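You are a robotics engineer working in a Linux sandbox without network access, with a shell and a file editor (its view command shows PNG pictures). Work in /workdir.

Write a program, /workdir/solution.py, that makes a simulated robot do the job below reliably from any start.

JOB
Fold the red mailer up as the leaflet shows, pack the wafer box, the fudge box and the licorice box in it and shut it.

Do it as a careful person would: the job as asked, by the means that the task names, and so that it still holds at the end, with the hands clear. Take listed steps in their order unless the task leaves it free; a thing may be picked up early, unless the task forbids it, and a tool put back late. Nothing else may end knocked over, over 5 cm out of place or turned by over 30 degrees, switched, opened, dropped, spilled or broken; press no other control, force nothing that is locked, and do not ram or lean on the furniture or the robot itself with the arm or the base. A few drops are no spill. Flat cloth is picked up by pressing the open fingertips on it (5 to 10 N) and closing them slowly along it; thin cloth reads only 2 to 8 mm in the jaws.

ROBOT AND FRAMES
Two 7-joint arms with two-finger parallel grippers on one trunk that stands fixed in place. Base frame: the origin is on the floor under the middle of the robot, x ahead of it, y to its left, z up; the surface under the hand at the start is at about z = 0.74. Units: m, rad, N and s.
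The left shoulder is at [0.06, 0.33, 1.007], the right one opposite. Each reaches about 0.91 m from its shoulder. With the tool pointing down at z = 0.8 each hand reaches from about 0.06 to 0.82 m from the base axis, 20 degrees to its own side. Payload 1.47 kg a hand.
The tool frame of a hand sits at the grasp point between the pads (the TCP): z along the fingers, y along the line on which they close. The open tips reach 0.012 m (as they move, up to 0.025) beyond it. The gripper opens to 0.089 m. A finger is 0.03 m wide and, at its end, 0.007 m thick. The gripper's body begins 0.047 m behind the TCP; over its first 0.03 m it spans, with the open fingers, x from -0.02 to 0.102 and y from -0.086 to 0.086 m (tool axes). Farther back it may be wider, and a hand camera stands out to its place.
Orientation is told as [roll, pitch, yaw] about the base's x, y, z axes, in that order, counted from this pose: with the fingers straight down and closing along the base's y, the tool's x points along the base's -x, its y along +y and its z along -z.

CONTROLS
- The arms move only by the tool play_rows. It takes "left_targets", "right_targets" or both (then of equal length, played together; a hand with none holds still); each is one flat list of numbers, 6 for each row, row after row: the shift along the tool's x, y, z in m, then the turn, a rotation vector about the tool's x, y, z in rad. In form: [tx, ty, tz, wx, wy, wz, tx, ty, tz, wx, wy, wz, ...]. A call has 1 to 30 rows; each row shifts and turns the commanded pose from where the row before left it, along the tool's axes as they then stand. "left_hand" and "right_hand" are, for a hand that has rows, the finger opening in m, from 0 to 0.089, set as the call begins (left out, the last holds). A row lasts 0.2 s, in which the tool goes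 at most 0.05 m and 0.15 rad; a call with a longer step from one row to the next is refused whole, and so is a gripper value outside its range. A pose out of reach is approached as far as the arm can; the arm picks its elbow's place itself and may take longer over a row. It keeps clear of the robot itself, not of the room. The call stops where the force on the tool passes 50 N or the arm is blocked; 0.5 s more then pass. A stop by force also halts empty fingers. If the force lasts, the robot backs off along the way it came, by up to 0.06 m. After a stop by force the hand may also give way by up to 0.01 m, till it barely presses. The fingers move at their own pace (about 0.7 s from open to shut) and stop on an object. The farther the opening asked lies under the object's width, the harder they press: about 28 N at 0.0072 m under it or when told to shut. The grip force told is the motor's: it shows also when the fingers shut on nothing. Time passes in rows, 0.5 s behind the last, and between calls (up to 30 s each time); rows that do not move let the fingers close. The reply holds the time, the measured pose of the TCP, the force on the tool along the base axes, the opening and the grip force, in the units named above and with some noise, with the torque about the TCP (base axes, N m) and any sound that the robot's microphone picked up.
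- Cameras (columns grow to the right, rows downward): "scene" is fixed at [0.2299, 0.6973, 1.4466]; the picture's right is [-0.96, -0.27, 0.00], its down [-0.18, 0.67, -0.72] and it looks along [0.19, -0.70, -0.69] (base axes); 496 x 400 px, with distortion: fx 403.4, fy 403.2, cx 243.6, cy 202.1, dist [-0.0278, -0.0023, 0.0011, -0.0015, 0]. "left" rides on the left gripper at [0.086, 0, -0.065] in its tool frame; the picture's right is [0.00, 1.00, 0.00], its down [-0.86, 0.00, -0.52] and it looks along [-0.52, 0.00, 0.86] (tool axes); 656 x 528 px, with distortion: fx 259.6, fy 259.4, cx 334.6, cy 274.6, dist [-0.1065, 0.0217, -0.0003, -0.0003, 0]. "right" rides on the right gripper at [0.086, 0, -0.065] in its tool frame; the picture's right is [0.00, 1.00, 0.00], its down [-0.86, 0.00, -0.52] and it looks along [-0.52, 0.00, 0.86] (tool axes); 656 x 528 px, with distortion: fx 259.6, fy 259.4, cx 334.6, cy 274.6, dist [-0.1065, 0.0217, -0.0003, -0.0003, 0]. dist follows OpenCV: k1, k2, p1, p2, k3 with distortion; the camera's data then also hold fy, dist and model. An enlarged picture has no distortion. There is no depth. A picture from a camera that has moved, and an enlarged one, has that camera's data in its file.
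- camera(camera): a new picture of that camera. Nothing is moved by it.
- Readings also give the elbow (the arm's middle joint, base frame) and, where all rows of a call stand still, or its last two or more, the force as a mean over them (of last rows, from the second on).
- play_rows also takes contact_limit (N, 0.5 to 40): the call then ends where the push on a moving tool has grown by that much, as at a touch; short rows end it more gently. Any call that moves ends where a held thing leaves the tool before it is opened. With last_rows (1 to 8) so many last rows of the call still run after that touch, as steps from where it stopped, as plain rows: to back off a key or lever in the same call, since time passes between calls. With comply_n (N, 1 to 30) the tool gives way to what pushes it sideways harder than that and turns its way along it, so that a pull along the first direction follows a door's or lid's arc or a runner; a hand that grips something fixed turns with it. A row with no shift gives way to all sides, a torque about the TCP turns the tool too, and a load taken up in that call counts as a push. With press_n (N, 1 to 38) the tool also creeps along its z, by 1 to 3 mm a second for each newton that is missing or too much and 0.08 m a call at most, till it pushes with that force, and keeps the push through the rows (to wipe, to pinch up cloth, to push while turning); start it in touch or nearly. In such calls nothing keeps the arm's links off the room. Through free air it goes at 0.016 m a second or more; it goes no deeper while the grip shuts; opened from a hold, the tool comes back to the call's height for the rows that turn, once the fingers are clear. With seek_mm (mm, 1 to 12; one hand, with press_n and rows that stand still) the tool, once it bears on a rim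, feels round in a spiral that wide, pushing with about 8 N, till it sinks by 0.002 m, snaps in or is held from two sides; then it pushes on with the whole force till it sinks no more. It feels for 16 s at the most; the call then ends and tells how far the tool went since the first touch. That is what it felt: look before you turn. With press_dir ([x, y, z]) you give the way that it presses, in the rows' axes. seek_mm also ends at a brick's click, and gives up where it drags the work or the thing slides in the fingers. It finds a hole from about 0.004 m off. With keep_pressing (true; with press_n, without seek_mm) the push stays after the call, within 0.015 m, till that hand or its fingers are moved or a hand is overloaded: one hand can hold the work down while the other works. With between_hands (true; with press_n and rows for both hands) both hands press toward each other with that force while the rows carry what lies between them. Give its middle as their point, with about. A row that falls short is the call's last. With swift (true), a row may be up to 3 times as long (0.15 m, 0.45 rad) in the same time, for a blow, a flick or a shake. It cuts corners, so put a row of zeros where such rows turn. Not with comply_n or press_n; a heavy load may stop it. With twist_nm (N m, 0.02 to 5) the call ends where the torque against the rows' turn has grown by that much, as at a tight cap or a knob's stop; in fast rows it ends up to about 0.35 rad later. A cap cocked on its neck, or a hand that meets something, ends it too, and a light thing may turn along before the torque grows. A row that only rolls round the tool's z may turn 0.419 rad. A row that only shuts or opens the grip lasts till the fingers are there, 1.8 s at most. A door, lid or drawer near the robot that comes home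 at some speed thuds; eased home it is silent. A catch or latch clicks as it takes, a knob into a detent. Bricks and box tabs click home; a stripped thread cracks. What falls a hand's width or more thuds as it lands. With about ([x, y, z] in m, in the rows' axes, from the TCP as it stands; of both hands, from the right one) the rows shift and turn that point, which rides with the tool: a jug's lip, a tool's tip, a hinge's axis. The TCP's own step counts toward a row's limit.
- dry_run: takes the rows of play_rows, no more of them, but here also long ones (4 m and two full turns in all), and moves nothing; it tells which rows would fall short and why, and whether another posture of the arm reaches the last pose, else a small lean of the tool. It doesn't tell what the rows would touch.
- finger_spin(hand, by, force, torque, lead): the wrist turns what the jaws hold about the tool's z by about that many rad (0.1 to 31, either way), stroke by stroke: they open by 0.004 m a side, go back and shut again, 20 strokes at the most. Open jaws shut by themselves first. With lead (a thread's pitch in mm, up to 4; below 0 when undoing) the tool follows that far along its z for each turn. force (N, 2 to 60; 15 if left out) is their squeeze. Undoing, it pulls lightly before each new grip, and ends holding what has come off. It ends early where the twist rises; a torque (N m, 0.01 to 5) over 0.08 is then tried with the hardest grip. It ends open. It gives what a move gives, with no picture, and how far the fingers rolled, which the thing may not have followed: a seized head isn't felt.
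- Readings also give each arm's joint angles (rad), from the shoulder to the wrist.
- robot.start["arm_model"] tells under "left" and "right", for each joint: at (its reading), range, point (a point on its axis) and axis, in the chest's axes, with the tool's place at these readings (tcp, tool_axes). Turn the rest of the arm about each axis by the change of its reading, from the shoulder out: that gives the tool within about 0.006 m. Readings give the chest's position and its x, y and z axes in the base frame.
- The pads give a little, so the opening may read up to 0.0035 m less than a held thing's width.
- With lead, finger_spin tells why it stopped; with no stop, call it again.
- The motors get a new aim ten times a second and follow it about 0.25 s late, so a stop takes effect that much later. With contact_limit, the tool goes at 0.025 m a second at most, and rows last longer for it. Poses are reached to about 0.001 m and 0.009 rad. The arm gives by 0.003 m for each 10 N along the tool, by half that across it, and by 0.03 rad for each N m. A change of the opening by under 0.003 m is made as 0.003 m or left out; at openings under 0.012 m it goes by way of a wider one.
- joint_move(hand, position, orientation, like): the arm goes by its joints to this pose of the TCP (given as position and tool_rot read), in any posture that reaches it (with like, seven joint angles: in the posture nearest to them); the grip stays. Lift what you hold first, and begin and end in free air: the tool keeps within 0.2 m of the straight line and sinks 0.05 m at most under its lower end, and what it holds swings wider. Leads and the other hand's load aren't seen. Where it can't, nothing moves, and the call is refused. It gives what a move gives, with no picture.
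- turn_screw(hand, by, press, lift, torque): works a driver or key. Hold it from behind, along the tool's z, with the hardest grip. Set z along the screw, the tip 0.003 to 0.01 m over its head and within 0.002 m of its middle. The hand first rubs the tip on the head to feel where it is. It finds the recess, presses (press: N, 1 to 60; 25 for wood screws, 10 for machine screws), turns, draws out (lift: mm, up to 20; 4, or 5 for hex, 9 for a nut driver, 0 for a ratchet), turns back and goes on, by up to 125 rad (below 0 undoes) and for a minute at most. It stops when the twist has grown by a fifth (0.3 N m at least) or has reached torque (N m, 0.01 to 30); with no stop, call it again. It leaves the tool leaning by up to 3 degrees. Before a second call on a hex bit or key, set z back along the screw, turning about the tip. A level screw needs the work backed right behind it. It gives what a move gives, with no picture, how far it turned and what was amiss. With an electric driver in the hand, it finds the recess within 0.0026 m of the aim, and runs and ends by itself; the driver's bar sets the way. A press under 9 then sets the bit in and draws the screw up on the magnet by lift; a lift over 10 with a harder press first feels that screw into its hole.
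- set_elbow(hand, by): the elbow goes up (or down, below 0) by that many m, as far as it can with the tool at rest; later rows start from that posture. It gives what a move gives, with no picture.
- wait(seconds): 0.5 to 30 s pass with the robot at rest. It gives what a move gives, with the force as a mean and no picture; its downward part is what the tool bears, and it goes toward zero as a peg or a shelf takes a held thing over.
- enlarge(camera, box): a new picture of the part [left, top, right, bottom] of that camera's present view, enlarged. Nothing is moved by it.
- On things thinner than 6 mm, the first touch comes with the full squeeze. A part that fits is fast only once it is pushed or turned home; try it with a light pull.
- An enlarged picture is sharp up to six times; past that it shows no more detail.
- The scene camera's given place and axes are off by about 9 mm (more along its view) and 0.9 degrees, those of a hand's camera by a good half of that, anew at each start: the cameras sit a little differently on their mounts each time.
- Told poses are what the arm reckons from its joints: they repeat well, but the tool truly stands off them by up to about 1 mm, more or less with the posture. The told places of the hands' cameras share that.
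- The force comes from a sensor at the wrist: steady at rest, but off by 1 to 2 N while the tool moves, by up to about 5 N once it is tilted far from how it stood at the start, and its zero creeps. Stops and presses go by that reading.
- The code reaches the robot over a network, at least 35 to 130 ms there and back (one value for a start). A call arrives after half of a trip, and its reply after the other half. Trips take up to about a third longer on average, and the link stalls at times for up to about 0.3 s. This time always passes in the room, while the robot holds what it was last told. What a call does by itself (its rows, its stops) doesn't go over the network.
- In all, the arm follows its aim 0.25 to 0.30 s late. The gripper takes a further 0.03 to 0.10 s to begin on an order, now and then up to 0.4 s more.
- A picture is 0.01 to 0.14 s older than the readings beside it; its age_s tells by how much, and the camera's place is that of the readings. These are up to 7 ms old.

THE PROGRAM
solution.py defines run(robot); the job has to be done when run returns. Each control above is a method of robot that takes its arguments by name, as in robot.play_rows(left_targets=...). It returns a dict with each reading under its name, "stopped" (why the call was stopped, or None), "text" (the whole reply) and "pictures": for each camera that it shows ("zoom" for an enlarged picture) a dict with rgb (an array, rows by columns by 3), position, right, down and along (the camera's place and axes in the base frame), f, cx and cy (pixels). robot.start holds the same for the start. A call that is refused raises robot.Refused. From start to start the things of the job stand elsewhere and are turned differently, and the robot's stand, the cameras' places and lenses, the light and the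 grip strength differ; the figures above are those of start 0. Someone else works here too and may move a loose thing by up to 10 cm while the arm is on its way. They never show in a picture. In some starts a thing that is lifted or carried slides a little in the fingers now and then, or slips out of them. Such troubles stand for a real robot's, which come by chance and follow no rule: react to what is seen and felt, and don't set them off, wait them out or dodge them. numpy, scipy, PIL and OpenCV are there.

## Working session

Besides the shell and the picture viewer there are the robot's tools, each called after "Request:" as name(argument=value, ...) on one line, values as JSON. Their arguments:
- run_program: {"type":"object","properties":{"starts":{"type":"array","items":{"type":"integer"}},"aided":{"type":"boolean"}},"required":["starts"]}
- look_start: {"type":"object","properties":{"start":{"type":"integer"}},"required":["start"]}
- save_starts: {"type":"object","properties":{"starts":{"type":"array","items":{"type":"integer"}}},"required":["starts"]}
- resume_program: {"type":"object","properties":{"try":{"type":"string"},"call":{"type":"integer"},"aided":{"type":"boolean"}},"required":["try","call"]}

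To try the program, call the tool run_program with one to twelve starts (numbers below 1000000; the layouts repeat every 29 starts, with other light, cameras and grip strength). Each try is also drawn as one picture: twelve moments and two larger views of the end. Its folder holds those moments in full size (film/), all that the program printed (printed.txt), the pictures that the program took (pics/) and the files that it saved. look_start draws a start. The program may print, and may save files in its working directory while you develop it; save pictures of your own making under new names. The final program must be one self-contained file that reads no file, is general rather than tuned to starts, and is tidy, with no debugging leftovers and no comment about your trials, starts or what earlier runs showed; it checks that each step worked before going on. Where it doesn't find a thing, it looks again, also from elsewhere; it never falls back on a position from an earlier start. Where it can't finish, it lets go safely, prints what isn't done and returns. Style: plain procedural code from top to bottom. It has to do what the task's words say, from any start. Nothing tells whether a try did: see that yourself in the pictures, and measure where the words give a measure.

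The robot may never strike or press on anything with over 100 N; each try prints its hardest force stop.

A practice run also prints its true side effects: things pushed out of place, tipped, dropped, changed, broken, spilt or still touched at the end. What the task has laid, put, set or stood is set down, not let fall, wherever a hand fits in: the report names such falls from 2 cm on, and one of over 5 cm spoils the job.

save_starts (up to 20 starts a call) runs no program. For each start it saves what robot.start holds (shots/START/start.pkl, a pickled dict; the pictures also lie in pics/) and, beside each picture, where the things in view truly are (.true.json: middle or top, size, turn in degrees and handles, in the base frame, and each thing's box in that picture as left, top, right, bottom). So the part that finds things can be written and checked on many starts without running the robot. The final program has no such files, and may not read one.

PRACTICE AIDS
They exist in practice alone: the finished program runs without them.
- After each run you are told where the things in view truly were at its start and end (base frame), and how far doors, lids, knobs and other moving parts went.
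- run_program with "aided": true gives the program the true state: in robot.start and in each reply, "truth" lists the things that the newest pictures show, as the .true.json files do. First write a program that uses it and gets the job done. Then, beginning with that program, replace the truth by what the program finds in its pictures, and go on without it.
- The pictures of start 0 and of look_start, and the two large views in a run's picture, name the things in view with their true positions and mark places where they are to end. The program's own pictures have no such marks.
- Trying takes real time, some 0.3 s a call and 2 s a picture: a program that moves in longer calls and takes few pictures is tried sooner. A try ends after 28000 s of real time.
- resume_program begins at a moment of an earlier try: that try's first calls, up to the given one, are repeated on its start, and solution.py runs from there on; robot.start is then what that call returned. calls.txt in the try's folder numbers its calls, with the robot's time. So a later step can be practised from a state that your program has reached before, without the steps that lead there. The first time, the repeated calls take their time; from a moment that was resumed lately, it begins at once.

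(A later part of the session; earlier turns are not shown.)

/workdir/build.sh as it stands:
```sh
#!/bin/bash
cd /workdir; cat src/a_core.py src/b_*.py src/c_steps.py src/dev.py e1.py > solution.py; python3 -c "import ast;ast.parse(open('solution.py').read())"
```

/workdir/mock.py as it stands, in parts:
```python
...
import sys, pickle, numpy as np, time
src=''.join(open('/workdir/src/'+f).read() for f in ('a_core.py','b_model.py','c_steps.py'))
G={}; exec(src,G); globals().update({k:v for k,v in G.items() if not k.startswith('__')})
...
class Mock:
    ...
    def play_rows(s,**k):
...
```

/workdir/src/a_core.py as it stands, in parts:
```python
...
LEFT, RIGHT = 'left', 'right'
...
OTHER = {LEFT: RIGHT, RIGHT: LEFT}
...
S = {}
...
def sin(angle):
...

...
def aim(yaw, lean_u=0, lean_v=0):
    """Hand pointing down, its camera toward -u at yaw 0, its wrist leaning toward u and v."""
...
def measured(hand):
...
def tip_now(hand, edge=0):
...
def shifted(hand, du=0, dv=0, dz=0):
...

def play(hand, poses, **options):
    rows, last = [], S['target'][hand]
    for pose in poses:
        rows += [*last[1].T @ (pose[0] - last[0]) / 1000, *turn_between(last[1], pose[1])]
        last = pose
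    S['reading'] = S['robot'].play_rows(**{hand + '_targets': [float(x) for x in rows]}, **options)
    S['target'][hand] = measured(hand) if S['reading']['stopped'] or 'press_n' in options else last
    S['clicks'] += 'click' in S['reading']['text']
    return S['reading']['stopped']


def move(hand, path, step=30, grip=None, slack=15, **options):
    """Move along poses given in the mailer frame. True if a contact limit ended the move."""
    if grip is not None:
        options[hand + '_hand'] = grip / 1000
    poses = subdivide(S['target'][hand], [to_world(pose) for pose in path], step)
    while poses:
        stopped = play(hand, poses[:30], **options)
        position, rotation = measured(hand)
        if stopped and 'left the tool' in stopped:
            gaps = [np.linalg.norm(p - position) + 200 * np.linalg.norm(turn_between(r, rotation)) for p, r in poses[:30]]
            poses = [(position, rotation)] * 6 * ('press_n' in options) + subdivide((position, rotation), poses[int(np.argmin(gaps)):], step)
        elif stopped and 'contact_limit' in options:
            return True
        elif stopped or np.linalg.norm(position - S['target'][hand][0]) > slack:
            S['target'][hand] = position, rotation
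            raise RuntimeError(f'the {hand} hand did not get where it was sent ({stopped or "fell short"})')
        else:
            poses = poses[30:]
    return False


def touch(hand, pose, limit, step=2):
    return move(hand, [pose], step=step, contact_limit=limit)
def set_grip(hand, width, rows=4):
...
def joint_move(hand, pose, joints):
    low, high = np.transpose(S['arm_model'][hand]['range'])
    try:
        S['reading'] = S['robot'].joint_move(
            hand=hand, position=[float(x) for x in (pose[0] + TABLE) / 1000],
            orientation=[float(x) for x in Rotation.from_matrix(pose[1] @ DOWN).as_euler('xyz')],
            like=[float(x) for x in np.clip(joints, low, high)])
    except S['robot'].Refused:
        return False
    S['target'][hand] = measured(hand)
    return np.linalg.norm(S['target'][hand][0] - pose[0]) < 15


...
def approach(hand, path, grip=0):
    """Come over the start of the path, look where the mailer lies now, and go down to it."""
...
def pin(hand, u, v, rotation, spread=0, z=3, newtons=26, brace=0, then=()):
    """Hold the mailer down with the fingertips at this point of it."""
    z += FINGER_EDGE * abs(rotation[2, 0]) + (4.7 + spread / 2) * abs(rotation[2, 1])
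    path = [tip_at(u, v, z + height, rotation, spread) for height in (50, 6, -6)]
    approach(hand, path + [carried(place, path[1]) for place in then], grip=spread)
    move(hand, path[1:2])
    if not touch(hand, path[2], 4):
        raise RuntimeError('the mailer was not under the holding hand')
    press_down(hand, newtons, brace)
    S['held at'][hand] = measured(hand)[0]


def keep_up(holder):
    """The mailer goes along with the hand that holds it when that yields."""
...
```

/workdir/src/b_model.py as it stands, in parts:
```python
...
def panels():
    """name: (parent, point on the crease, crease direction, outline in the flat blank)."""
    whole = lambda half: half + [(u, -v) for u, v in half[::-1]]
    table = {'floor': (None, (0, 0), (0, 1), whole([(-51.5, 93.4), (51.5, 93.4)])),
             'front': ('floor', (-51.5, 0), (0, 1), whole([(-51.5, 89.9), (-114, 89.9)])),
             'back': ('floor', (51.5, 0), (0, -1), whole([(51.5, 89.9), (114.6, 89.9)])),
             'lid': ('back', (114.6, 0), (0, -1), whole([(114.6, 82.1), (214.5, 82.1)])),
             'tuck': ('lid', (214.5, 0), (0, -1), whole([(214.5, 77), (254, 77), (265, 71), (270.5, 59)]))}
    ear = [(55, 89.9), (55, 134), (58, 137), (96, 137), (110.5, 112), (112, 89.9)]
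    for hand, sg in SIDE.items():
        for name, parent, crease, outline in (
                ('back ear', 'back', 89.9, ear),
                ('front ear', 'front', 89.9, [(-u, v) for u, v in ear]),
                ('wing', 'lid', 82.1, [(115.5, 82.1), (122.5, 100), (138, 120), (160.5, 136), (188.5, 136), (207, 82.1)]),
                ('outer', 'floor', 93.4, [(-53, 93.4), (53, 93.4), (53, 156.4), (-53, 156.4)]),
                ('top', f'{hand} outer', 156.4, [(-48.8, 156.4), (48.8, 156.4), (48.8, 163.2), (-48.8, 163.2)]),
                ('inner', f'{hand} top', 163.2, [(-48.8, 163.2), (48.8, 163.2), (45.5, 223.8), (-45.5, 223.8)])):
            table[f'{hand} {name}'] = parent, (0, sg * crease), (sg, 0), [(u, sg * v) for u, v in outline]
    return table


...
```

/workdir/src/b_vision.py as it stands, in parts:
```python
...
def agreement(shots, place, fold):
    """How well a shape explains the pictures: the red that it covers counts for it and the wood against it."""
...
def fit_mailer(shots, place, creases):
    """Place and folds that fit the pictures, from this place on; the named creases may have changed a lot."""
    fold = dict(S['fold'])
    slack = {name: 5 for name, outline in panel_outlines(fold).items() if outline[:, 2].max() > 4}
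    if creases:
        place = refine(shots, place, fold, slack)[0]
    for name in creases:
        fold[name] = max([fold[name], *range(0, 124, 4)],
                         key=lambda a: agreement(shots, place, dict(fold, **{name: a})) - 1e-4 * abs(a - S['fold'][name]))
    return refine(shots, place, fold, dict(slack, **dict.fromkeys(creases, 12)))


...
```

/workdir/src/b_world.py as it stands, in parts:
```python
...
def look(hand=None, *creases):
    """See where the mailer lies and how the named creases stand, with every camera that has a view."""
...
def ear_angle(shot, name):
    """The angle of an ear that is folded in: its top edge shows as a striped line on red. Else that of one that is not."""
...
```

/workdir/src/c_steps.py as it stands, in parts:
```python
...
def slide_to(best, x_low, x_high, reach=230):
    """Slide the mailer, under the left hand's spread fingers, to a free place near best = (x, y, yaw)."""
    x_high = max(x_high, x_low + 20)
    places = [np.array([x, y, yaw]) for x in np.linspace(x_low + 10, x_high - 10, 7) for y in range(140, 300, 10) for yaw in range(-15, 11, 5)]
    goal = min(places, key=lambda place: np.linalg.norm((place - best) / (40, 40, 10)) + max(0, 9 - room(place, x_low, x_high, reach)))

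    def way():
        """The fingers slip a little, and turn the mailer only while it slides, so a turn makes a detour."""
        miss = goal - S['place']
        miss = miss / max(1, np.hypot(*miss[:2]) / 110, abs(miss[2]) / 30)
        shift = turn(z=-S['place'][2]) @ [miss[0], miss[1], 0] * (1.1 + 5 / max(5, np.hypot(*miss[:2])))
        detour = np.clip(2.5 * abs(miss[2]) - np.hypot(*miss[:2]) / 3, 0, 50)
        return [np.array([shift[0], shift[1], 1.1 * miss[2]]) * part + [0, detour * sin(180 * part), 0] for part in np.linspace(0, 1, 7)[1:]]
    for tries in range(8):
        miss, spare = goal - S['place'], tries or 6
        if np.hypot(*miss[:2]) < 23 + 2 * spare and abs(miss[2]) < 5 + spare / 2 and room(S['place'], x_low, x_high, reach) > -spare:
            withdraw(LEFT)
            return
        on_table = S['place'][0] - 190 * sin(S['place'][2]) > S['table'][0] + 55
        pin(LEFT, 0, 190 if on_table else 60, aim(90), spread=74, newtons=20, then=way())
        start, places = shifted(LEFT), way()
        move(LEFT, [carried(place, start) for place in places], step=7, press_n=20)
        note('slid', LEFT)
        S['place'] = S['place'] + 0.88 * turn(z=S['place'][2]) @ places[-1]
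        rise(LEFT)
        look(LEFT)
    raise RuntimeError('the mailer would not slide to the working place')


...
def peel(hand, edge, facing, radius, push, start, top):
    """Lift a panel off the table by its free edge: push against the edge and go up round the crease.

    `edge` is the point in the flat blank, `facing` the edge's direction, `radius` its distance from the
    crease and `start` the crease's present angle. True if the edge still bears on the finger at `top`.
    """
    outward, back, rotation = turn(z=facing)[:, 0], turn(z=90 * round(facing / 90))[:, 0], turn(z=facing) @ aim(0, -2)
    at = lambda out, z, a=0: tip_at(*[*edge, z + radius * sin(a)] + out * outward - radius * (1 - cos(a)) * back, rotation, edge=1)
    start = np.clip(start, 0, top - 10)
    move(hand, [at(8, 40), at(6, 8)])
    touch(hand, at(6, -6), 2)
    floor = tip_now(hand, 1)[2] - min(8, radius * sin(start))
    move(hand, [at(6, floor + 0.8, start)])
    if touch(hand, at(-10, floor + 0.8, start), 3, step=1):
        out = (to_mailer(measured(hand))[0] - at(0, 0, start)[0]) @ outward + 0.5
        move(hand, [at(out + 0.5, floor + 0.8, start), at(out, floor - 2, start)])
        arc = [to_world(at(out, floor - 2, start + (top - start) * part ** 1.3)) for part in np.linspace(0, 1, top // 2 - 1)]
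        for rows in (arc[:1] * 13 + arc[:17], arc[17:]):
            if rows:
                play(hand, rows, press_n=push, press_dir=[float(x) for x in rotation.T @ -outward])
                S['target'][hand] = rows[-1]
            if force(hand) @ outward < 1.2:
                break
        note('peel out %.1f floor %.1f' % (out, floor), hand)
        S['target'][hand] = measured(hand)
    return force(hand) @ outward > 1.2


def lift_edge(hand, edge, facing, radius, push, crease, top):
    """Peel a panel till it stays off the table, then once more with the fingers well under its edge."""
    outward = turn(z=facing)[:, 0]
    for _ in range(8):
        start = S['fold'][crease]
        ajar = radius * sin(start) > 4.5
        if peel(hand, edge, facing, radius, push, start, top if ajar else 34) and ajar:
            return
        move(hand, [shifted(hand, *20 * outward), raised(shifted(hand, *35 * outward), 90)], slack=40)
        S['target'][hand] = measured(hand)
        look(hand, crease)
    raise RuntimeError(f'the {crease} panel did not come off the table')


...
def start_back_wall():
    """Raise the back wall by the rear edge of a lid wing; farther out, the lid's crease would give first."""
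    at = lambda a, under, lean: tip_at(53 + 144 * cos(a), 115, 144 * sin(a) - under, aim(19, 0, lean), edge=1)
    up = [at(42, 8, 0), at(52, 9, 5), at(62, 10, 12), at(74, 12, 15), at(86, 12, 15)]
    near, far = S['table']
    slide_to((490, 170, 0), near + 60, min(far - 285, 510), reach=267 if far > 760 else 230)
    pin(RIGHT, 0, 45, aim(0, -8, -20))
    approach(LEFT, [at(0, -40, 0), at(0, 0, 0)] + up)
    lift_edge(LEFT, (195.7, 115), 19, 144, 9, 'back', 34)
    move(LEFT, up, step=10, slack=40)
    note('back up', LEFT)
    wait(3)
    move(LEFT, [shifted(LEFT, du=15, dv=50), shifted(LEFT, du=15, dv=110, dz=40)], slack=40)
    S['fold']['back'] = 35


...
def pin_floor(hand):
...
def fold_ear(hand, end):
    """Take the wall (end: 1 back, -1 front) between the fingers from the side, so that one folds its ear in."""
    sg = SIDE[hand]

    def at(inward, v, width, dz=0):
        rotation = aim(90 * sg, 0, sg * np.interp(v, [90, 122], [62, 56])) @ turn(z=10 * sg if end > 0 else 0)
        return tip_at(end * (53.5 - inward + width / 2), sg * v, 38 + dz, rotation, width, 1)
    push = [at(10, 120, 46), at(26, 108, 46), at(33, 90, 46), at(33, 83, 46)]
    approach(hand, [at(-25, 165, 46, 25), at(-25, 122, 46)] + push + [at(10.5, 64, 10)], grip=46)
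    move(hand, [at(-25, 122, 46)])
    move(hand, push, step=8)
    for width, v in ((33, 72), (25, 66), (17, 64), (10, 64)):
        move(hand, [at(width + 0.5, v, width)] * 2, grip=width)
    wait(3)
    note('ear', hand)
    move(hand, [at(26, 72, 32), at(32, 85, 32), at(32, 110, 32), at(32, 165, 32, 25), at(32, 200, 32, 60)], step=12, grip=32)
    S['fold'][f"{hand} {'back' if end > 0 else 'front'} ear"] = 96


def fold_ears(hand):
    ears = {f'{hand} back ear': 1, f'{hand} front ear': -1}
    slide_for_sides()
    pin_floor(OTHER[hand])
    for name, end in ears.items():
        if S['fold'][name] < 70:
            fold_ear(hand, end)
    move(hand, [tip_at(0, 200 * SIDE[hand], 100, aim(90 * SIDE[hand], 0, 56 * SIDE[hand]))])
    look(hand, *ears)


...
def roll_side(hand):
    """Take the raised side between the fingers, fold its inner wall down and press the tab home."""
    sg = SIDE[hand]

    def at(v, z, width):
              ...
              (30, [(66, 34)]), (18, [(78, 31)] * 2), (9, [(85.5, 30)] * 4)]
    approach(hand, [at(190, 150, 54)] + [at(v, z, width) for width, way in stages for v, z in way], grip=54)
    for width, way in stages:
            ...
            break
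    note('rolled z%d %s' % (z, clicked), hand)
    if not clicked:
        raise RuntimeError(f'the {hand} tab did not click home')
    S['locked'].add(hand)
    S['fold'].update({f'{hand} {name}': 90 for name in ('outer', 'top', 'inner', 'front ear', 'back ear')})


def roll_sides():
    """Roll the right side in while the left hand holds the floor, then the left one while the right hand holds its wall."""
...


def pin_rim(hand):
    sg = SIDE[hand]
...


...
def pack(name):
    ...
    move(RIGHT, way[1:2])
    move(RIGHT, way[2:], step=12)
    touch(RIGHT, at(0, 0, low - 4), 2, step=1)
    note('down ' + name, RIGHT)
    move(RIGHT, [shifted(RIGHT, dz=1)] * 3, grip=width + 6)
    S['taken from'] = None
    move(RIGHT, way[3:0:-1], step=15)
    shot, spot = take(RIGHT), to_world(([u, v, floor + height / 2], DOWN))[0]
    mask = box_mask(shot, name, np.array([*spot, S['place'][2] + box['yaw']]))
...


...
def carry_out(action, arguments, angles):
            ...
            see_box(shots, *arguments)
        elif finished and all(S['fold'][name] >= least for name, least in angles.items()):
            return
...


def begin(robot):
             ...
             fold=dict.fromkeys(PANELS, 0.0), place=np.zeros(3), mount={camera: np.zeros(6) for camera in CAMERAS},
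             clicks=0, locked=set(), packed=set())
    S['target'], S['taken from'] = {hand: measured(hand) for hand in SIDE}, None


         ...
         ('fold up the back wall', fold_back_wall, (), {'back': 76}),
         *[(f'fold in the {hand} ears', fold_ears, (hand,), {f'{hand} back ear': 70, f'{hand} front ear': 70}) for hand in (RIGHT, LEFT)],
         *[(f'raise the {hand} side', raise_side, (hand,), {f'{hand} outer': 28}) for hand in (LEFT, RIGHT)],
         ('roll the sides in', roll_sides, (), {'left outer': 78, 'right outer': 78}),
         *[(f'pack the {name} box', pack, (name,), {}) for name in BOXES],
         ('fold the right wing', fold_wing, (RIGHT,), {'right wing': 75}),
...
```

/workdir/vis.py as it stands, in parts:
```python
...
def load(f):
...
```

```bash
cd /workdir && python3 - <<'E'
import re
def sub(f,a,b,n=1):
    s=open(f).read(); assert s.count(a)>=1,(f,a); open(f,'w').write(s.replace(a,b) if n==0 else s.replace(a,b,n))
A,M,V,W,C=['src/'+x for x in('a_core.py','b_model.py','b_vision.py','b_world.py','c_steps.py')]
# rocking floor
sub(M,"'floor': (None, (0, 0), (0, 1),","'floor': (None, (51.5, 0), (0, 1),")
sub(V,"""    fold = dict(S['fold'])
    slack =""","""    rocked = [dict(S['fold'], floor=tilt) for tilt in (0, S['fold']['back'] * (10 < S['fold']['back'] < 65))]
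    fold = max(rocked, key=lambda fold: agreement(shots, place, fold))
    slack =""")
sub(V,'''the named creases may have changed a lot."""''','''the named creases may have changed a lot.

    With its back wall half up, the mailer may have rocked over onto its lid.
    """''')
# holds and held boxes
sub(A,"""def play(hand, poses, **options):""",'''def record(reading, hand):
    """Keep the reply to a move of this hand, and check that what was held is held still."""
    pressing = OTHER[hand] + '_still pressing with'
    before, S['reading'] = S['reading'], reading
    if pressing in before and pressing not in reading:
        raise RuntimeError('the holding hand gave way')
    if S['taken from'] is not None and reading['right_gripper_force'] < 1.2:
        S['taken from'] = None
        raise RuntimeError('the box slipped out of the fingers')


def play(hand, poses, **options):''')
sub(A,"""    S['reading'] = S['robot'].play_rows(**{hand + '_targets': [float(x) for x in rows]}, **options)
""","""    record(S['robot'].play_rows(**{hand + '_targets': [float(x) for x in rows]}, **options), hand)
""")
sub(A,"""        S['reading'] = S['robot'].joint_move(""","""        reading = S['robot'].joint_move(""")
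sub(A,"""        return False
    S['target'][hand] = measured(hand)
""","""        return False
    record(reading, hand)
    S['target'][hand] = measured(hand)
""")
sub(A,"""    S['held at'][hand] = measured(hand)[0]


def keep_up""","""    S['held at'][hand], S['fold']['floor'] = measured(hand)[0], 0


def keep_up""")
# slide
sub(C,"""        on_table = S['place'][0] - 190 * sin(S['place'][2]) > S['table'][0] + 55
        pin(LEFT, 0, 190 if on_table else 60,""","""        overhangs = S['fold']['front'] < 30 and S['place'][0] - 190 * sin(S['place'][2]) < S['table'][0] + 55
        pin(LEFT, 0, 60 if overhangs else 190,""")
# peel
sub(C,"""    start = np.clip(start, 0, top - 10)
""","""    if start > 24:
        move(hand, [at(15, -14, start)] + [at(-2, -14, a) for a in np.linspace(start, max(start, top), 4)], step=8)
        return True
""")
sub(C,"        start = S['fold'][crease]\n","        start = max(S['fold'][crease], 0)\n")
# ears
sub(C,"""[at(-25, 165, 46, 25), at(-25, 122, 46)] + push""","""[at(-40, 165, 46, 25), at(-40, 122, 46)] + push""")
sub(C,"move(hand, [at(-25, 122, 46)])","move(hand, [at(-40, 122, 46)])")
sub(C,"""    look(hand, *ears)
""","""    shot = next(shot for shot in look(hand) if shot['camera'] == hand)
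    S['fold'].update({name: ear_angle(shot, name) for name in ears})
    if min(S['fold'][name] for name in ears) < 70:
        raise RuntimeError(f'a {hand} ear did not stay in')
""")
sub(C,"(hand,), {f'{hand} back ear': 70, f'{hand} front ear': 70})","(hand,), {})")
# roll
s=open(C).read()
a=s.index("def roll_sides():"); b=s.index("def pin_rim")
s=s[:a]+s[b:]
open(C,'w').write(s)
sub(C,"""    approach(hand, [at(190, 150, 54)] +""","""    if S['fold'][f'{OTHER[hand]} outer'] > 75:
        pin_rim(OTHER[hand])
    else:
        pin_floor(OTHER[hand])
    approach(hand, [at(190, 150, 54)] +""")
sub(C,"""    if not clicked:
        raise RuntimeError(f'the {hand} tab did not click home')
    S['locked'].add(hand)
""","""    S['target'][hand] = measured(hand)
    set_grip(hand, 24)
    move(hand, [shifted(hand, du=-40, dz=70)], slack=40)
    if not clicked:
        S['fold'].update({f'{hand} top': 33, f'{hand} inner': 74})
        raise RuntimeError(f'the {hand} tab did not click home')
""")
sub(C,"""         ('roll the sides in', roll_sides, (), {'left outer': 78, 'right outer': 78}),
""","""         *[(f'roll the {hand} side in', roll_side, (hand,), {f'{hand} outer': 78}) for hand in (RIGHT, LEFT)],
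""")
sub(C,"clicks=0, locked=set(), packed=set())","clicks=0, packed=set())")
sub(C,"elif finished and all(","elif (finished or angles) and all(")
sub(C,"""    move(RIGHT, [shifted(RIGHT, dz=1)] * 3, grip=width + 6)
    S['taken from'] = None
""","""    S['taken from'] = None
    move(RIGHT, [shifted(RIGHT, dz=1)] * 3, grip=width + 6)
""")
sub(C,"""    move(RIGHT, way[2:], step=12)
    touch(RIGHT, at(0, 0, low - 4), 2, step=1)
""","""    move(RIGHT, way[2:3], step=12)
    if move(RIGHT, way[3:], step=4, contact_limit=4) and tip_now(RIGHT)[2] > 51:
        raise RuntimeError(f'the {name} box did not go into the mailer')
    touch(RIGHT, at(0, 0, low - 4), 2, step=1)
""")
sub(C,"""    approach(LEFT, [at(0, -40, 0)""","""    approach(LEFT, [at(0, -40, 0)""")
sub(C,"pin(RIGHT, 0, 45, aim(0, -8, -20))","pin(RIGHT, 0, 45, aim(0, -8, -20), newtons=23)")
E
python3 - <<'E'
import pickle
L=pickle.load(open('/workdir/runs/085_start1/log.pkl','rb'))
for i,(n,k,r,p,t) in enumerate(L):
    if 420<i<494 and n!='camera': print(i+1,n[:2],k.get('contact_limit',''),'%.0f/%.1f'%(r['right_gripper_width']*1000,r['right_gripper_force']),'S' if r['stopped'] else '',end='| ')
E
./build.sh
```

```text
422 jo  10/19.7 | 423 pl  24/0.0 | 424 pl  24/0.1 | 425 pl  24/0.2 | 426 jo  24/0.0 | 427 pl  24/0.1 | 428 jo  24/0.0 | 432 pl  62/0.0 | 433 pl  62/0.0 | 434 pl  40/7.9 | 435 pl  40/7.9 | 436 jo  40/7.6 | 437 pl  40/7.8 | 438 pl  40/7.7 | 439 pl 2 40/7.2 S| 440 pl  46/0.2 | 441 pl  46/0.0 | 445 pl  46/0.1 | 446 pl  46/0.0 | 447 jo  46/0.1 | 451 pl  66/0.0 | 452 pl  66/0.1 | 453 pl  44/5.0 | 454 pl  44/5.3 | 455 jo  44/4.9 | 456 pl  44/5.6 | 457 pl  44/5.9 | 458 pl 2 43/7.1 S| 459 pl  50/0.1 | 460 pl  50/0.1 | 464 pl  50/0.1 | 465 pl  50/0.0 | 466 jo  50/0.1 | 470 pl  66/0.1 | 471 pl  66/0.0 | 472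 pl  43/5.1 | 473 pl  43/5.5 | 474 jo  43/4.7 | 475 pl  43/4.9 | 476 pl  43/5.8 | 477 pl 2 43/5.4 S| 478 pl  50/0.1 | 479 pl  50/0.0 | 483 pl  50/0.1 | 484 pl  50/0.0 | 485 jo  50/0.0 | 486 pl  50/0.0 | 487 jo  50/0.1 | 491 pl  50/0.0 | 492 pl  50/0.1 | 493 pl 4 50/0.0 S| 494 pl  50/0.2 | 
```

Request:
run_program(starts=[29,31,46,47], aided=true)

```text
start 29: the program ran to its end; ended at 300 s after 152 calls; force stops 0; side effects: treat box right inner is still touched; picture: runs/088_start29/film.png
truly, at the start (base frame, m): red mailer middle [0.318, 0.139, 0.741], turned -92.0 degrees; wafer box middle [0.402, -0.331, 0.758], turned 144.0 degrees; red mailer inside top [0.322, 0.139, 0.743], turned -92.0 degrees; fudge box middle [0.445, -0.258, 0.759], turned 149.0 degrees; licorice box middle [0.489, -0.185, 0.758], turned 154.0 degrees; treat board middle [0.445, -0.258, 0.744], turned 149.0 degrees; red mailer lid middle [0.482, 0.132, 0.741], turned to -0.0 degrees (shut 90.0, open 0.0); red mailer back wall middle [0.401, 0.136, 0.741], turned to -0.0 degrees (shut 90.0, open 0.0); red mailer right lid wing middle [0.478, 0.027, 0.741], turned to 0.0 degrees (shut 90.0, open 0.0); red mailer right back ear middle [0.395, 0.023, 0.741], turned to 0.0 degrees (shut 90.0, open 0.0); red mailer tuck flap middle [0.56, 0.129, 0.741], turned to -0.0 degrees (shut 90.0, open 0.0); red mailer left lid wing middle [0.486, 0.237, 0.741], turned to 0.0 degrees (shut 90.0, open 0.0); red mailer left back ear middle [0.404, 0.248, 0.741], turned to 0.0 degrees (shut 90.0, open 0.0); red mailer right outer wall middle [0.313, 0.014, 0.741], turned to -0.0 degrees (shut 90.0, open 0.0); red mailer right wall top middle [0.311, -0.021, 0.741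], turned to -0.0 degrees (shut 90.0, open 0.0); red mailer left outer wall middle [0.323, 0.264, 0.741], turned to -0.0 degrees (shut 90.0, open 0.0)
truly, at the end (base frame, m): red mailer middle [0.38, 0.165, 0.741], turned -82.0 degrees; wafer box middle [0.402, -0.331, 0.758], turned 144.0 degrees; red mailer inside top [0.384, 0.165, 0.743], turned -82.0 degrees; fudge box middle [0.445, -0.258, 0.759], turned 149.0 degrees; red mailer right inner wall middle [0.407, -0.027, 0.742], turned to 0.0 degrees (shut 90.0, open 0.0); red mailer right wall top middle [0.402, 0.006, 0.742], turned to -0.0 degrees (shut 90.0, open 0.0); red mailer right outer wall middle [0.398, 0.041, 0.742], turned to 0.0 degrees (shut 90.0, open 0.0); red mailer right front ear middle [0.336, 0.046, 0.771], turned to -15.0 degrees (shut 90.0, open 0.0); red mailer right back ear middle [0.453, 0.062, 0.771], turned to -10.7 degrees (shut 90.0, open 0.0); red mailer right lid wing middle [0.453, 0.069, 0.854], turned to -0.1 degrees (shut 90.0, open 0.0); red mailer tuck flap middle [0.441, 0.173, 0.932], turned to 1.2 degrees (shut 90.0, open 0.0); red mailer front wall middle [0.326, 0.157, 0.773], turned to 84.7 degrees (shut 90.0, open 0.0); red mailer lid middle [0.438, 0.173, 0.854], turned to 1.3 degrees (shut 90.0, open 0.0); red mailer back wall middle [0.434, 0.172, 0.773], turned to 85.9 degrees (shut 90.0, open 0.0); treat board middle [0.445, -0.258, 0.744], turned 149.0 degrees; red mailer left lid wing middle [0.424, 0.277, 0.854], turned to 0.1 degrees (shut 90.0, open 0.0)
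truly, parts that move: red mailer lid turns from 90 (shut) to 0 (open) degrees: -0 at the start, -0.7 to 11.9 on the way, 1.3 at the end; red mailer back wall turns from 90 (shut) to 0 (open) degrees: -0 at the start, -0 to 146.3 on the way, 85.9 at the end; red mailer right lid wing turns from 90 (shut) to 0 (open) degrees: 0 at the start, -0.1 to 0 on the way, -0.1 at the end; red mailer right back ear turns from 90 (shut) to 0 (open) degrees: 0 at the start, -23.9 to 0 on the way, -10.7 at the end; red mailer tuck flap turns from 90 (shut) to 0 (open) degrees: -0 at the start, -0 to 1.9 on the way, 1.2 at the end; red mailer left lid wing turns from 90 (shut) to 0 (open) degrees: 0 at the start, -0.4 to 13.3 on the way, 0.1 at the end; red mailer left back ear turns from 90 (shut) to 0 (open) degrees: 0 at the start, -23.9 to 0 on the way, -10.7 at the end; red mailer right outer wall turns from 90 (shut) to 0 (open) degrees: -0 at the start, -0 to 0.1 on the way, 0 at the end
place [318.  139.   -2.3] err [-0.2 -0.6  0.1] table [195, 696] boxes [2, 15, 6]
36 slid: F [-8. -5. 20.] w77  [72.6 29.5 -0.4]
  65 front=9/9  83 front=90/88
  106 back=1/1  115 back=4/4  [127] JUMP red mailer [384. 173. 741. -92.]->[379. 167. 771. -86.]
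  [131] look carry_out:job err [-9.7 -0.9  0.2] (2, [2.25, 2.25], 623, 0.03)
  131 back=35/34
  [136] look approach:pin err [-10.3  -1.6   0. ] (1, [2.5], 600, 0.03)
  [138] JUMP red mailer [380. 167. 769. -85.]->[378. 166. 747. -82.]
  [152] the right forearm leant on something, up to 39 N
  [152] stopped (right hand): the arm was blocked (forearm on the other arm); the commanded pose is now the measured one
FAILED RuntimeError('the holding hand gave way') ['j:1189', 'job:1185', 'carry_out:1074', 'clear_hands:1062', 'withdraw:299', 'swing_to:256', 'joint_move:246', 'record:187']

start 31: the program ran to its end; ended at 179 s after 94 calls; force stops 0; side effects: none; picture: runs/088_start31/film.png
truly, at the start (base frame, m): red mailer middle [0.526, 0.063, 0.741], turned -37.0 degrees; wafer box middle [0.576, -0.342, 0.758], turned -172.0 degrees; red mailer inside top [0.528, 0.066, 0.743], turned -37.0 degrees; fudge box middle [0.557, -0.259, 0.759], turned -167.0 degrees; licorice box middle [0.538, -0.176, 0.758], turned -162.0 degrees; treat board middle [0.557, -0.259, 0.744], turned -167.0 degrees; red mailer left front ear middle [0.387, 0.064, 0.741], turned to -0.0 degrees (shut 90.0, open 0.0); red mailer left outer wall middle [0.426, 0.137, 0.741], turned to -0.0 degrees (shut 90.0, open 0.0); red mailer left wall top middle [0.398, 0.158, 0.741], turned to -0.0 degrees (shut 90.0, open 0.0); red mailer front wall middle [0.477, -0.004, 0.741], turned to 0.0 degrees (shut 90.0, open 0.0); red mailer left inner wall middle [0.37, 0.178, 0.741], turned to -0.0 degrees (shut 90.0, open 0.0); red mailer left back ear middle [0.484, 0.195, 0.741], turned to 0.0 degrees (shut 90.0, open 0.0); red mailer back wall middle [0.576, 0.13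, 0.741], turned to -0.0 degrees (shut 90.0, open 0.0); red mailer right front ear middle [0.568, -0.07, 0.741], turned to -0.0 degrees (shut 90.0, open 0.0); red mailer left lid wing middle [0.54, 0.257, 0.741], turned to 0.0 degrees (shut 90.0, open 0.0); red mailer right outer wall middle [0.626, -0.012, 0.741], turned to -0.0 degrees (shut 90.0, open 0.0)
truly, at the end (base frame, m): red mailer middle [0.526, 0.063, 0.741], turned -37.0 degrees; wafer box middle [0.576, -0.342, 0.758], turned -172.0 degrees; red mailer inside top [0.528, 0.066, 0.743], turned -37.0 degrees; fudge box middle [0.557, -0.259, 0.759], turned -167.0 degrees; licorice box middle [0.538, -0.176, 0.758], turned -162.0 degrees; red mailer front wall middle [0.477, -0.004, 0.741], turned to 0.0 degrees (shut 90.0, open 0.0); red mailer right front ear middle [0.568, -0.07, 0.741], turned to -0.0 degrees (shut 90.0, open 0.0); treat board middle [0.557, -0.259, 0.744], turned -167.0 degrees; red mailer left lid wing middle [0.54, 0.257, 0.741], turned to 0.0 degrees (shut 90.0, open 0.0); red mailer left front ear middle [0.387, 0.064, 0.741], turned to -0.0 degrees (shut 90.0, open 0.0); red mailer right outer wall middle [0.626, -0.012, 0.741], turned to -0.0 degrees (shut 90.0, open 0.0); red mailer right wall top middle [0.654, -0.032, 0.741], turned to -0.0 degrees (shut 90.0, open 0.0); red mailer left back ear middle [0.484, 0.195, 0.741], turned to 0.0 degrees (shut 90.0, open 0.0); red mailer right inner wall middle [0.682, -0.053, 0.741], turned to -0.0 degrees (shut 90.0, open 0.0); red mailer left inner wall middle [0.37, 0.178, 0.741], turned to -0.0 degrees (shut 90.0, open 0.0); red mailer left outer wall middle [0.426, 0.137, 0.741], turned to -0.0 degrees (shut 90.0, open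 0.0)
truly, parts that move: red mailer left front ear turns from 90 (shut) to 0 (open) degrees: -0 at the start, -0 to -0 on the way, -0 at the end; red mailer left outer wall turns from 90 (shut) to 0 (open) degrees: -0 at the start, -0 to -0 on the way, -0 at the end; red mailer left wall top turns from 90 (shut) to 0 (open) degrees: -0 at the start, -0 to -0 on the way, -0 at the end; red mailer front wall turns from 90 (shut) to 0 (open) degrees: 0 at the start, 0 to 0 on the way, 0 at the end; red mailer left inner wall turns from 90 (shut) to 0 (open) degrees: -0 at the start, -0 to -0 on the way, -0 at the end; red mailer left back ear turns from 90 (shut) to 0 (open) degrees: 0 at the start, 0 to 0 on the way, 0 at the end; red mailer back wall turns from 90 (shut) to 0 (open) degrees: -0 at the start, -0 to -0 on the way, -0 at the end; red mailer right front ear turns from 90 (shut) to 0 (open) degrees: -0 at the start, -0 to -0 on the way, -0 at the end
FAILED RuntimeError('the flat mailer was not found') ['j:1189', 'job:1182', 'survey:666']

start 46: the program ran to its end; ended at 1143 s after 680 calls; force stops 0; side effects: none; picture: runs/088_start46/film.png
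truly, at the start (base frame, m): red mailer middle [0.306, 0.197, 0.741], turned -93.0 degrees; wafer box middle [0.51, -0.071, 0.758], turned -42.0 degrees; red mailer inside top [0.31, 0.197, 0.743], turned -93.0 degrees; fudge box middle [0.459, -0.139, 0.759], turned -37.0 degrees; licorice box middle [0.408, -0.207, 0.758], turned -32.0 degrees; treat board middle [0.459, -0.139, 0.744], turned -37.0 degrees; red mailer back wall middle [0.389, 0.192, 0.741], turned to -0.0 degrees (shut 90.0, open 0.0); red mailer lid middle [0.471, 0.188, 0.741], turned to -0.0 degrees (shut 90.0, open 0.0); red mailer right lid wing middle [0.465, 0.083, 0.741], turned to 0.0 degrees (shut 90.0, open 0.0); red mailer right back ear middle [0.382, 0.08, 0.741], turned to 0.0 degrees (shut 90.0, open 0.0); red mailer left lid wing middle [0.476, 0.293, 0.741], turned to 0.0 degrees (shut 90.0, open 0.0); red mailer left back ear middle [0.394, 0.305, 0.741], turned to 0.0 degrees (shut 90.0, open 0.0); red mailer tuck flap middle [0.548, 0.184, 0.741], turned to -0.0 degrees (shut 90.0, open 0.0); red mailer right inner wall middle [0.296, 0.003, 0.741], turned to -0.0 degrees (shut 90.0, open 0.0); red mailer right wall top middle [0.298, 0.037, 0.741], turned to -0.0 degrees (shut 90.0, open 0.0); red mailer right outer wall middle [0.3, 0.072, 0.741], turned to -0.0 degrees (shut 90.0, open 0.0)
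truly, at the end (base frame, m): red mailer middle [0.461, 0.263, 0.741], turned -105.0 degrees; wafer box middle [0.464, 0.259, 0.772], turned -103.0 degrees; red mailer inside top [0.465, 0.262, 0.743], turned -105.0 degrees; fudge box middle [0.476, 0.288, 0.753], turned 166.0 degrees; licorice box middle [0.459, 0.231, 0.752], turned 166.0 degrees; red mailer left lid wing middle [0.539, 0.351, 0.854], turned to -1.4 degrees (shut 90.0, open 0.0); red mailer tuck flap middle [0.511, 0.25, 0.932], turned to 1.1 degrees (shut 90.0, open 0.0); red mailer left wall top middle [0.484, 0.35, 0.804], turned to 92.0 degrees (shut 90.0, open 0.0); red mailer lid middle [0.511, 0.249, 0.854], turned to -0.6 degrees (shut 90.0, open 0.0); red mailer left outer wall middle [0.485, 0.353, 0.773], turned to 89.6 degrees (shut 90.0, open 0.0); red mailer left inner wall middle [0.483, 0.346, 0.774], turned to 87.4 degrees (shut 90.0, open 0.0); treat board middle [0.459, -0.139, 0.744], turned -37.0 degrees; red mailer front wall middle [0.411, 0.276, 0.773], turned to 89.5 degrees (shut 90.0, open 0.0); red mailer right lid wing middle [0.469, 0.179, 0.854], turned to 97.1 degrees (shut 90.0, open 0.0); red mailer back wall middle [0.511, 0.25, 0.773], turned to 90.3 degrees (shut 90.0, open 0.0); red mailer right wall top middle [0.438, 0.175, 0.804], turned to 91.6 degrees (shut 90.0, open 0.0)
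truly, parts that move: red mailer back wall turns from 90 (shut) to 0 (open) degrees: -0 at the start, -0 to 145.3 on the way, 90.3 at the end; red mailer lid turns from 90 (shut) to 0 (open) degrees: -0 at the start, -0.9 to 12.4 on the way, -0.6 at the end; red mailer right lid wing turns from 90 (shut) to 0 (open) degrees: 0 at the start, -1.1 to 167.8 on the way, 97.1 at the end; red mailer right back ear turns from 90 (shut) to 0 (open) degrees: 0 at the start, -20.9 to 172 on the way, 89.4 at the end; red mailer left lid wing turns from 90 (shut) to 0 (open) degrees: 0 at the start, -1.6 to 13 on the way, -1.4 at the end; red mailer left back ear turns from 90 (shut) to 0 (open) degrees: 0 at the start, -20.9 to 162 on the way, 89.4 at the end; red mailer tuck flap turns from 90 (shut) to 0 (open) degrees: -0 at the start, -0.1 to 1.9 on the way, 1.1 at the end; red mailer right inner wall turns from 90 (shut) to 0 (open) degrees: -0 at the start, -0.2 to 138.1 on the way, 87.7 at the end
place [306. 197.  -3.] err [-0.  -0.   0.1] table [198, 702] boxes [1, 9, 1]
35 slid: F [-8.  1. 18.] w77  [ 91.7 -20.4 -11.2]
50 slid: F [-1.  3. 18.] w77  [11.6  3.9  2.5]
  80 front=10/10  98 front=90/88
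  121 back=0/0  130 back=4/4  [142] JUMP red mailer [ 400.  187.  741. -101.]->[397. 184. 771. -97.]
  [146] look carry_out:job err [-9.9  2.   0.3] (2, [2.4, 1.55], 805, 0.02)
  146 back=35/34
  [151] look approach:pin err [-9.7  1.9  0.3] (1, [2.69], 798, 0.02)
  [153] JUMP red mailer [397. 184. 768. -95.]->[394. 185. 742. -93.]
  174 back=87/86
184 slid: F [-7. -5. 18.] w77 back=79 rbe=-9 lbe=-9 front=85 rfe=-15 lfe=-15 [ 64.   71.1 -11.1]
  304 li=4/6  322 lo=48/48
  345 ri=2/2  354 ri=4/4  363 ri=5/5  381 ro=47/91
  [411] heard: click
415 rolled z0 4: F [ -8. -24.  36.] w12 back=88 rbe=90 lbe=92 ri=86 rt=94 ro=90 lo=47 front=88 rfe=90 lfe=95 li=35 
  424 ro=90/90
  [449] heard: click
453 rolled z8 4: F [-5.  3. 30.] w10 lo=90 lt=94 lfe=90 li=87 
  464 lo=90/90
Trying again: the box slipped out of the fingers.
  591 rw=100/97
  [604] look approach:fold_tuck err [-0.8 -0.   0.6] (2, [1.42, 1.2], 64, 0.04)
Trying again: the mailer was lost from sight.
  613 tuck=2/1
  [626] look approach:fold_tuck err [-0.6  0.2  0.6] (2, [1.42, 1.21], 66, 0.04)
Trying again: the mailer was lost from sight.
  635 tuck=3/1
  [648] look approach:fold_tuck err [-0.5  0.4  0.6] (2, [1.43, 1.21], 71, 0.04)
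Trying again: the mailer was lost from sight.
  657 tuck=2/1
  [670] look approach:fold_tuck err [-0.3 -0.4  0.6] (2, [1.42, 1.21], 64, 0.03)
Trying again: the mailer was lost from sight.
  679 tuck=3/1
FAILED RuntimeError('four tries were not enough') ['j:1189', 'job:1185', 'carry_out:1080']

start 47: the program ran to its end; ended at 1314 s after 727 calls; force stops 0; side effects: none; picture: runs/088_start47/film.png
truly, at the start (base frame, m): red mailer middle [0.448, 0.173, 0.741], turned -52.0 degrees; wafer box middle [0.396, -0.206, 0.758], turned 106.0 degrees; red mailer inside top [0.451, 0.175, 0.743], turned -52.0 degrees; fudge box middle [0.475, -0.176, 0.759], turned 111.0 degrees; licorice box middle [0.555, -0.147, 0.758], turned 116.0 degrees; treat board middle [0.475, -0.176, 0.744], turned 111.0 degrees; red mailer front wall middle [0.383, 0.122, 0.741], turned to 0.0 degrees (shut 90.0, open 0.0); red mailer back wall middle [0.514, 0.224, 0.741], turned to -0.0 degrees (shut 90.0, open 0.0); red mailer right outer wall middle [0.525, 0.074, 0.741], turned to -0.0 degrees (shut 90.0, open 0.0); red mailer right front ear middle [0.452, 0.034, 0.741], turned to -0.0 degrees (shut 90.0, open 0.0); red mailer left outer wall middle [0.371, 0.272, 0.741], turned to -0.0 degrees (shut 90.0, open 0.0); red mailer left front ear middle [0.314, 0.212, 0.741], turned to -0.0 degrees (shut 90.0, open 0.0); red mailer right back ear middle [0.581, 0.134, 0.741], turned to 0.0 degrees (shut 90.0, open 0.0); red mailer right wall top middle [0.546, 0.047, 0.741], turned to -0.0 degrees (shut 90.0, open 0.0); red mailer left back ear middle [0.443, 0.312, 0.741], turned to 0.0 degrees (shut 90.0, open 0.0); red mailer left wall top middle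 [0.35, 0.299, 0.741], turned to -0.0 degrees (shut 90.0, open 0.0)
truly, at the end (base frame, m): red mailer left wall top middle [0.486, 0.284, 0.804], turned to 90.9 degrees (shut 90.0, open 0.0); treat board middle [0.475, -0.176, 0.744], turned 111.0 degrees; red mailer left outer wall middle [0.486, 0.287, 0.773], turned to 89.6 degrees (shut 90.0, open 0.0); red mailer left lid wing middle [0.487, 0.274, 0.779], turned to 94.7 degrees (shut 90.0, open 0.0); red mailer left inner wall middle [0.486, 0.28, 0.774], turned to 88.5 degrees (shut 90.0, open 0.0); red mailer right wall top middle [0.484, 0.104, 0.805], turned to 89.3 degrees (shut 90.0, open 0.0); red mailer lid middle [0.485, 0.194, 0.802], turned to 91.4 degrees (shut 90.0, open 0.0); red mailer right outer wall middle [0.484, 0.1, 0.773], turned to 89.6 degrees (shut 90.0, open 0.0); red mailer front wall middle [0.433, 0.195, 0.773], turned to 89.3 degrees (shut 90.0, open 0.0); red mailer right inner wall middle [0.484, 0.107, 0.774], turned to 90.1 degrees (shut 90.0, open 0.0); red mailer back wall middle [0.536, 0.193, 0.773], turned to 91.1 degrees (shut 90.0, open 0.0)
truly, parts that move: red mailer front wall turns from 90 (shut) to 0 (open) degrees: 0 at the start, 0 to 147.5 on the way, 89.3 at the end; red mailer back wall turns from 90 (shut) to 0 (open) degrees: -0 at the start, -0 to 146.1 on the way, 91.1 at the end; red mailer right outer wall turns from 90 (shut) to 0 (open) degrees: -0 at the start, -0 to 91.4 on the way, 89.6 at the end; red mailer right front ear turns from 90 (shut) to 0 (open) degrees: -0 at the start, -30 to 169.6 on the way, 91.1 at the end; red mailer left outer wall turns from 90 (shut) to 0 (open) degrees: -0 at the start, -0 to 90.5 on the way, 89.6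 at the end; red mailer left front ear turns from 90 (shut) to 0 (open) degrees: -0 at the start, -30 to 165.1 on the way, 89.4 at the end; red mailer right back ear turns from 90 (shut) to 0 (open) degrees: 0 at the start, -23 to 172 on the way, 89.4 at the end; red mailer right wall top turns from 90 (shut) to 0 (open) degrees: -0 at the start, -0.2 to 90.4 on the way, 89.3 at the end
place [448.  173.   37.8] err [ 0.2  0.6 -0.1] table [300, 804] boxes [1, 1, 5]
35 slid: F [-2.  5. 14.] w80  [ 33.    6.7 -15.6]
50 slid: F [-0.  4. 10.] w80  [  5.8   5.9 -23.5]
  80 front=9/9  98 front=91/88
  121 back=-0/0  130 back=3/3  146 back=34/34
  174 back=88/86
  [287] look lift_edge:raise_side err [-0.3  1.3 -0. ] (1, [1.11], 76, 0.01)
  287 li=0/4Trying again: the mailer was lost from sight.
  294 lo=2/0
  [317] look lift_edge:raise_side err [-0.4  0.5 -0.1] (1, [1.09], 53, 0.02)
  317 li=1/11Trying again: the mailer was lost from sight.
  324 lo=6/0
  [347] look lift_edge:raise_side err [-0.   0.1  0. ] (1, [1.1], 77, 0.01)
  347 li=4/17Trying again: the mailer was lost from sight.
  354 lo=6/0
  386 lo=47/47
  409 ri=4/5  418 ri=10/10  436 ro=48/91
  [463] heard: click
466 rolled z4 4: F [-3. -2. 25.] w10 front=89 back=88 ro=90 rfe=90 lo=46 lfe=95 rbe=90 rt=90 lbe=99 li=36 ri=90 
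  475 ro=91/90
  [503] heard: click
506 rolled z4 4: F [-9.  6. 42.] w10 lo=90 lfe=90 lbe=90 lt=93 li=87 
  517 lo=91/90
  [573] look carry_out:job err [0.8 0.3 0.1] (2, [0.97, 0.97], 347, 0.19)
  [599] look carry_out:job err [ 0.5 -0.2  0.2] (1, [1.05], 335, 0.13)
  [604] look approach:pin err [ 0.8 -0.1  0.2] (2, [1.37, 1.37], 370, 0.13)
  [612] look approach:fold_wing err [ 0.6 -0.2  0. ] (1, [0.43], 178, 0.16)
  630 rw=95/94
  659 tuck=48/51
  690 lw=107/95
715 pressed: F [2. 0. 9.] w60 lid=92 lw=95 tuck=88 rw=94 
  726 lid=92/91
726 end: back=91
```

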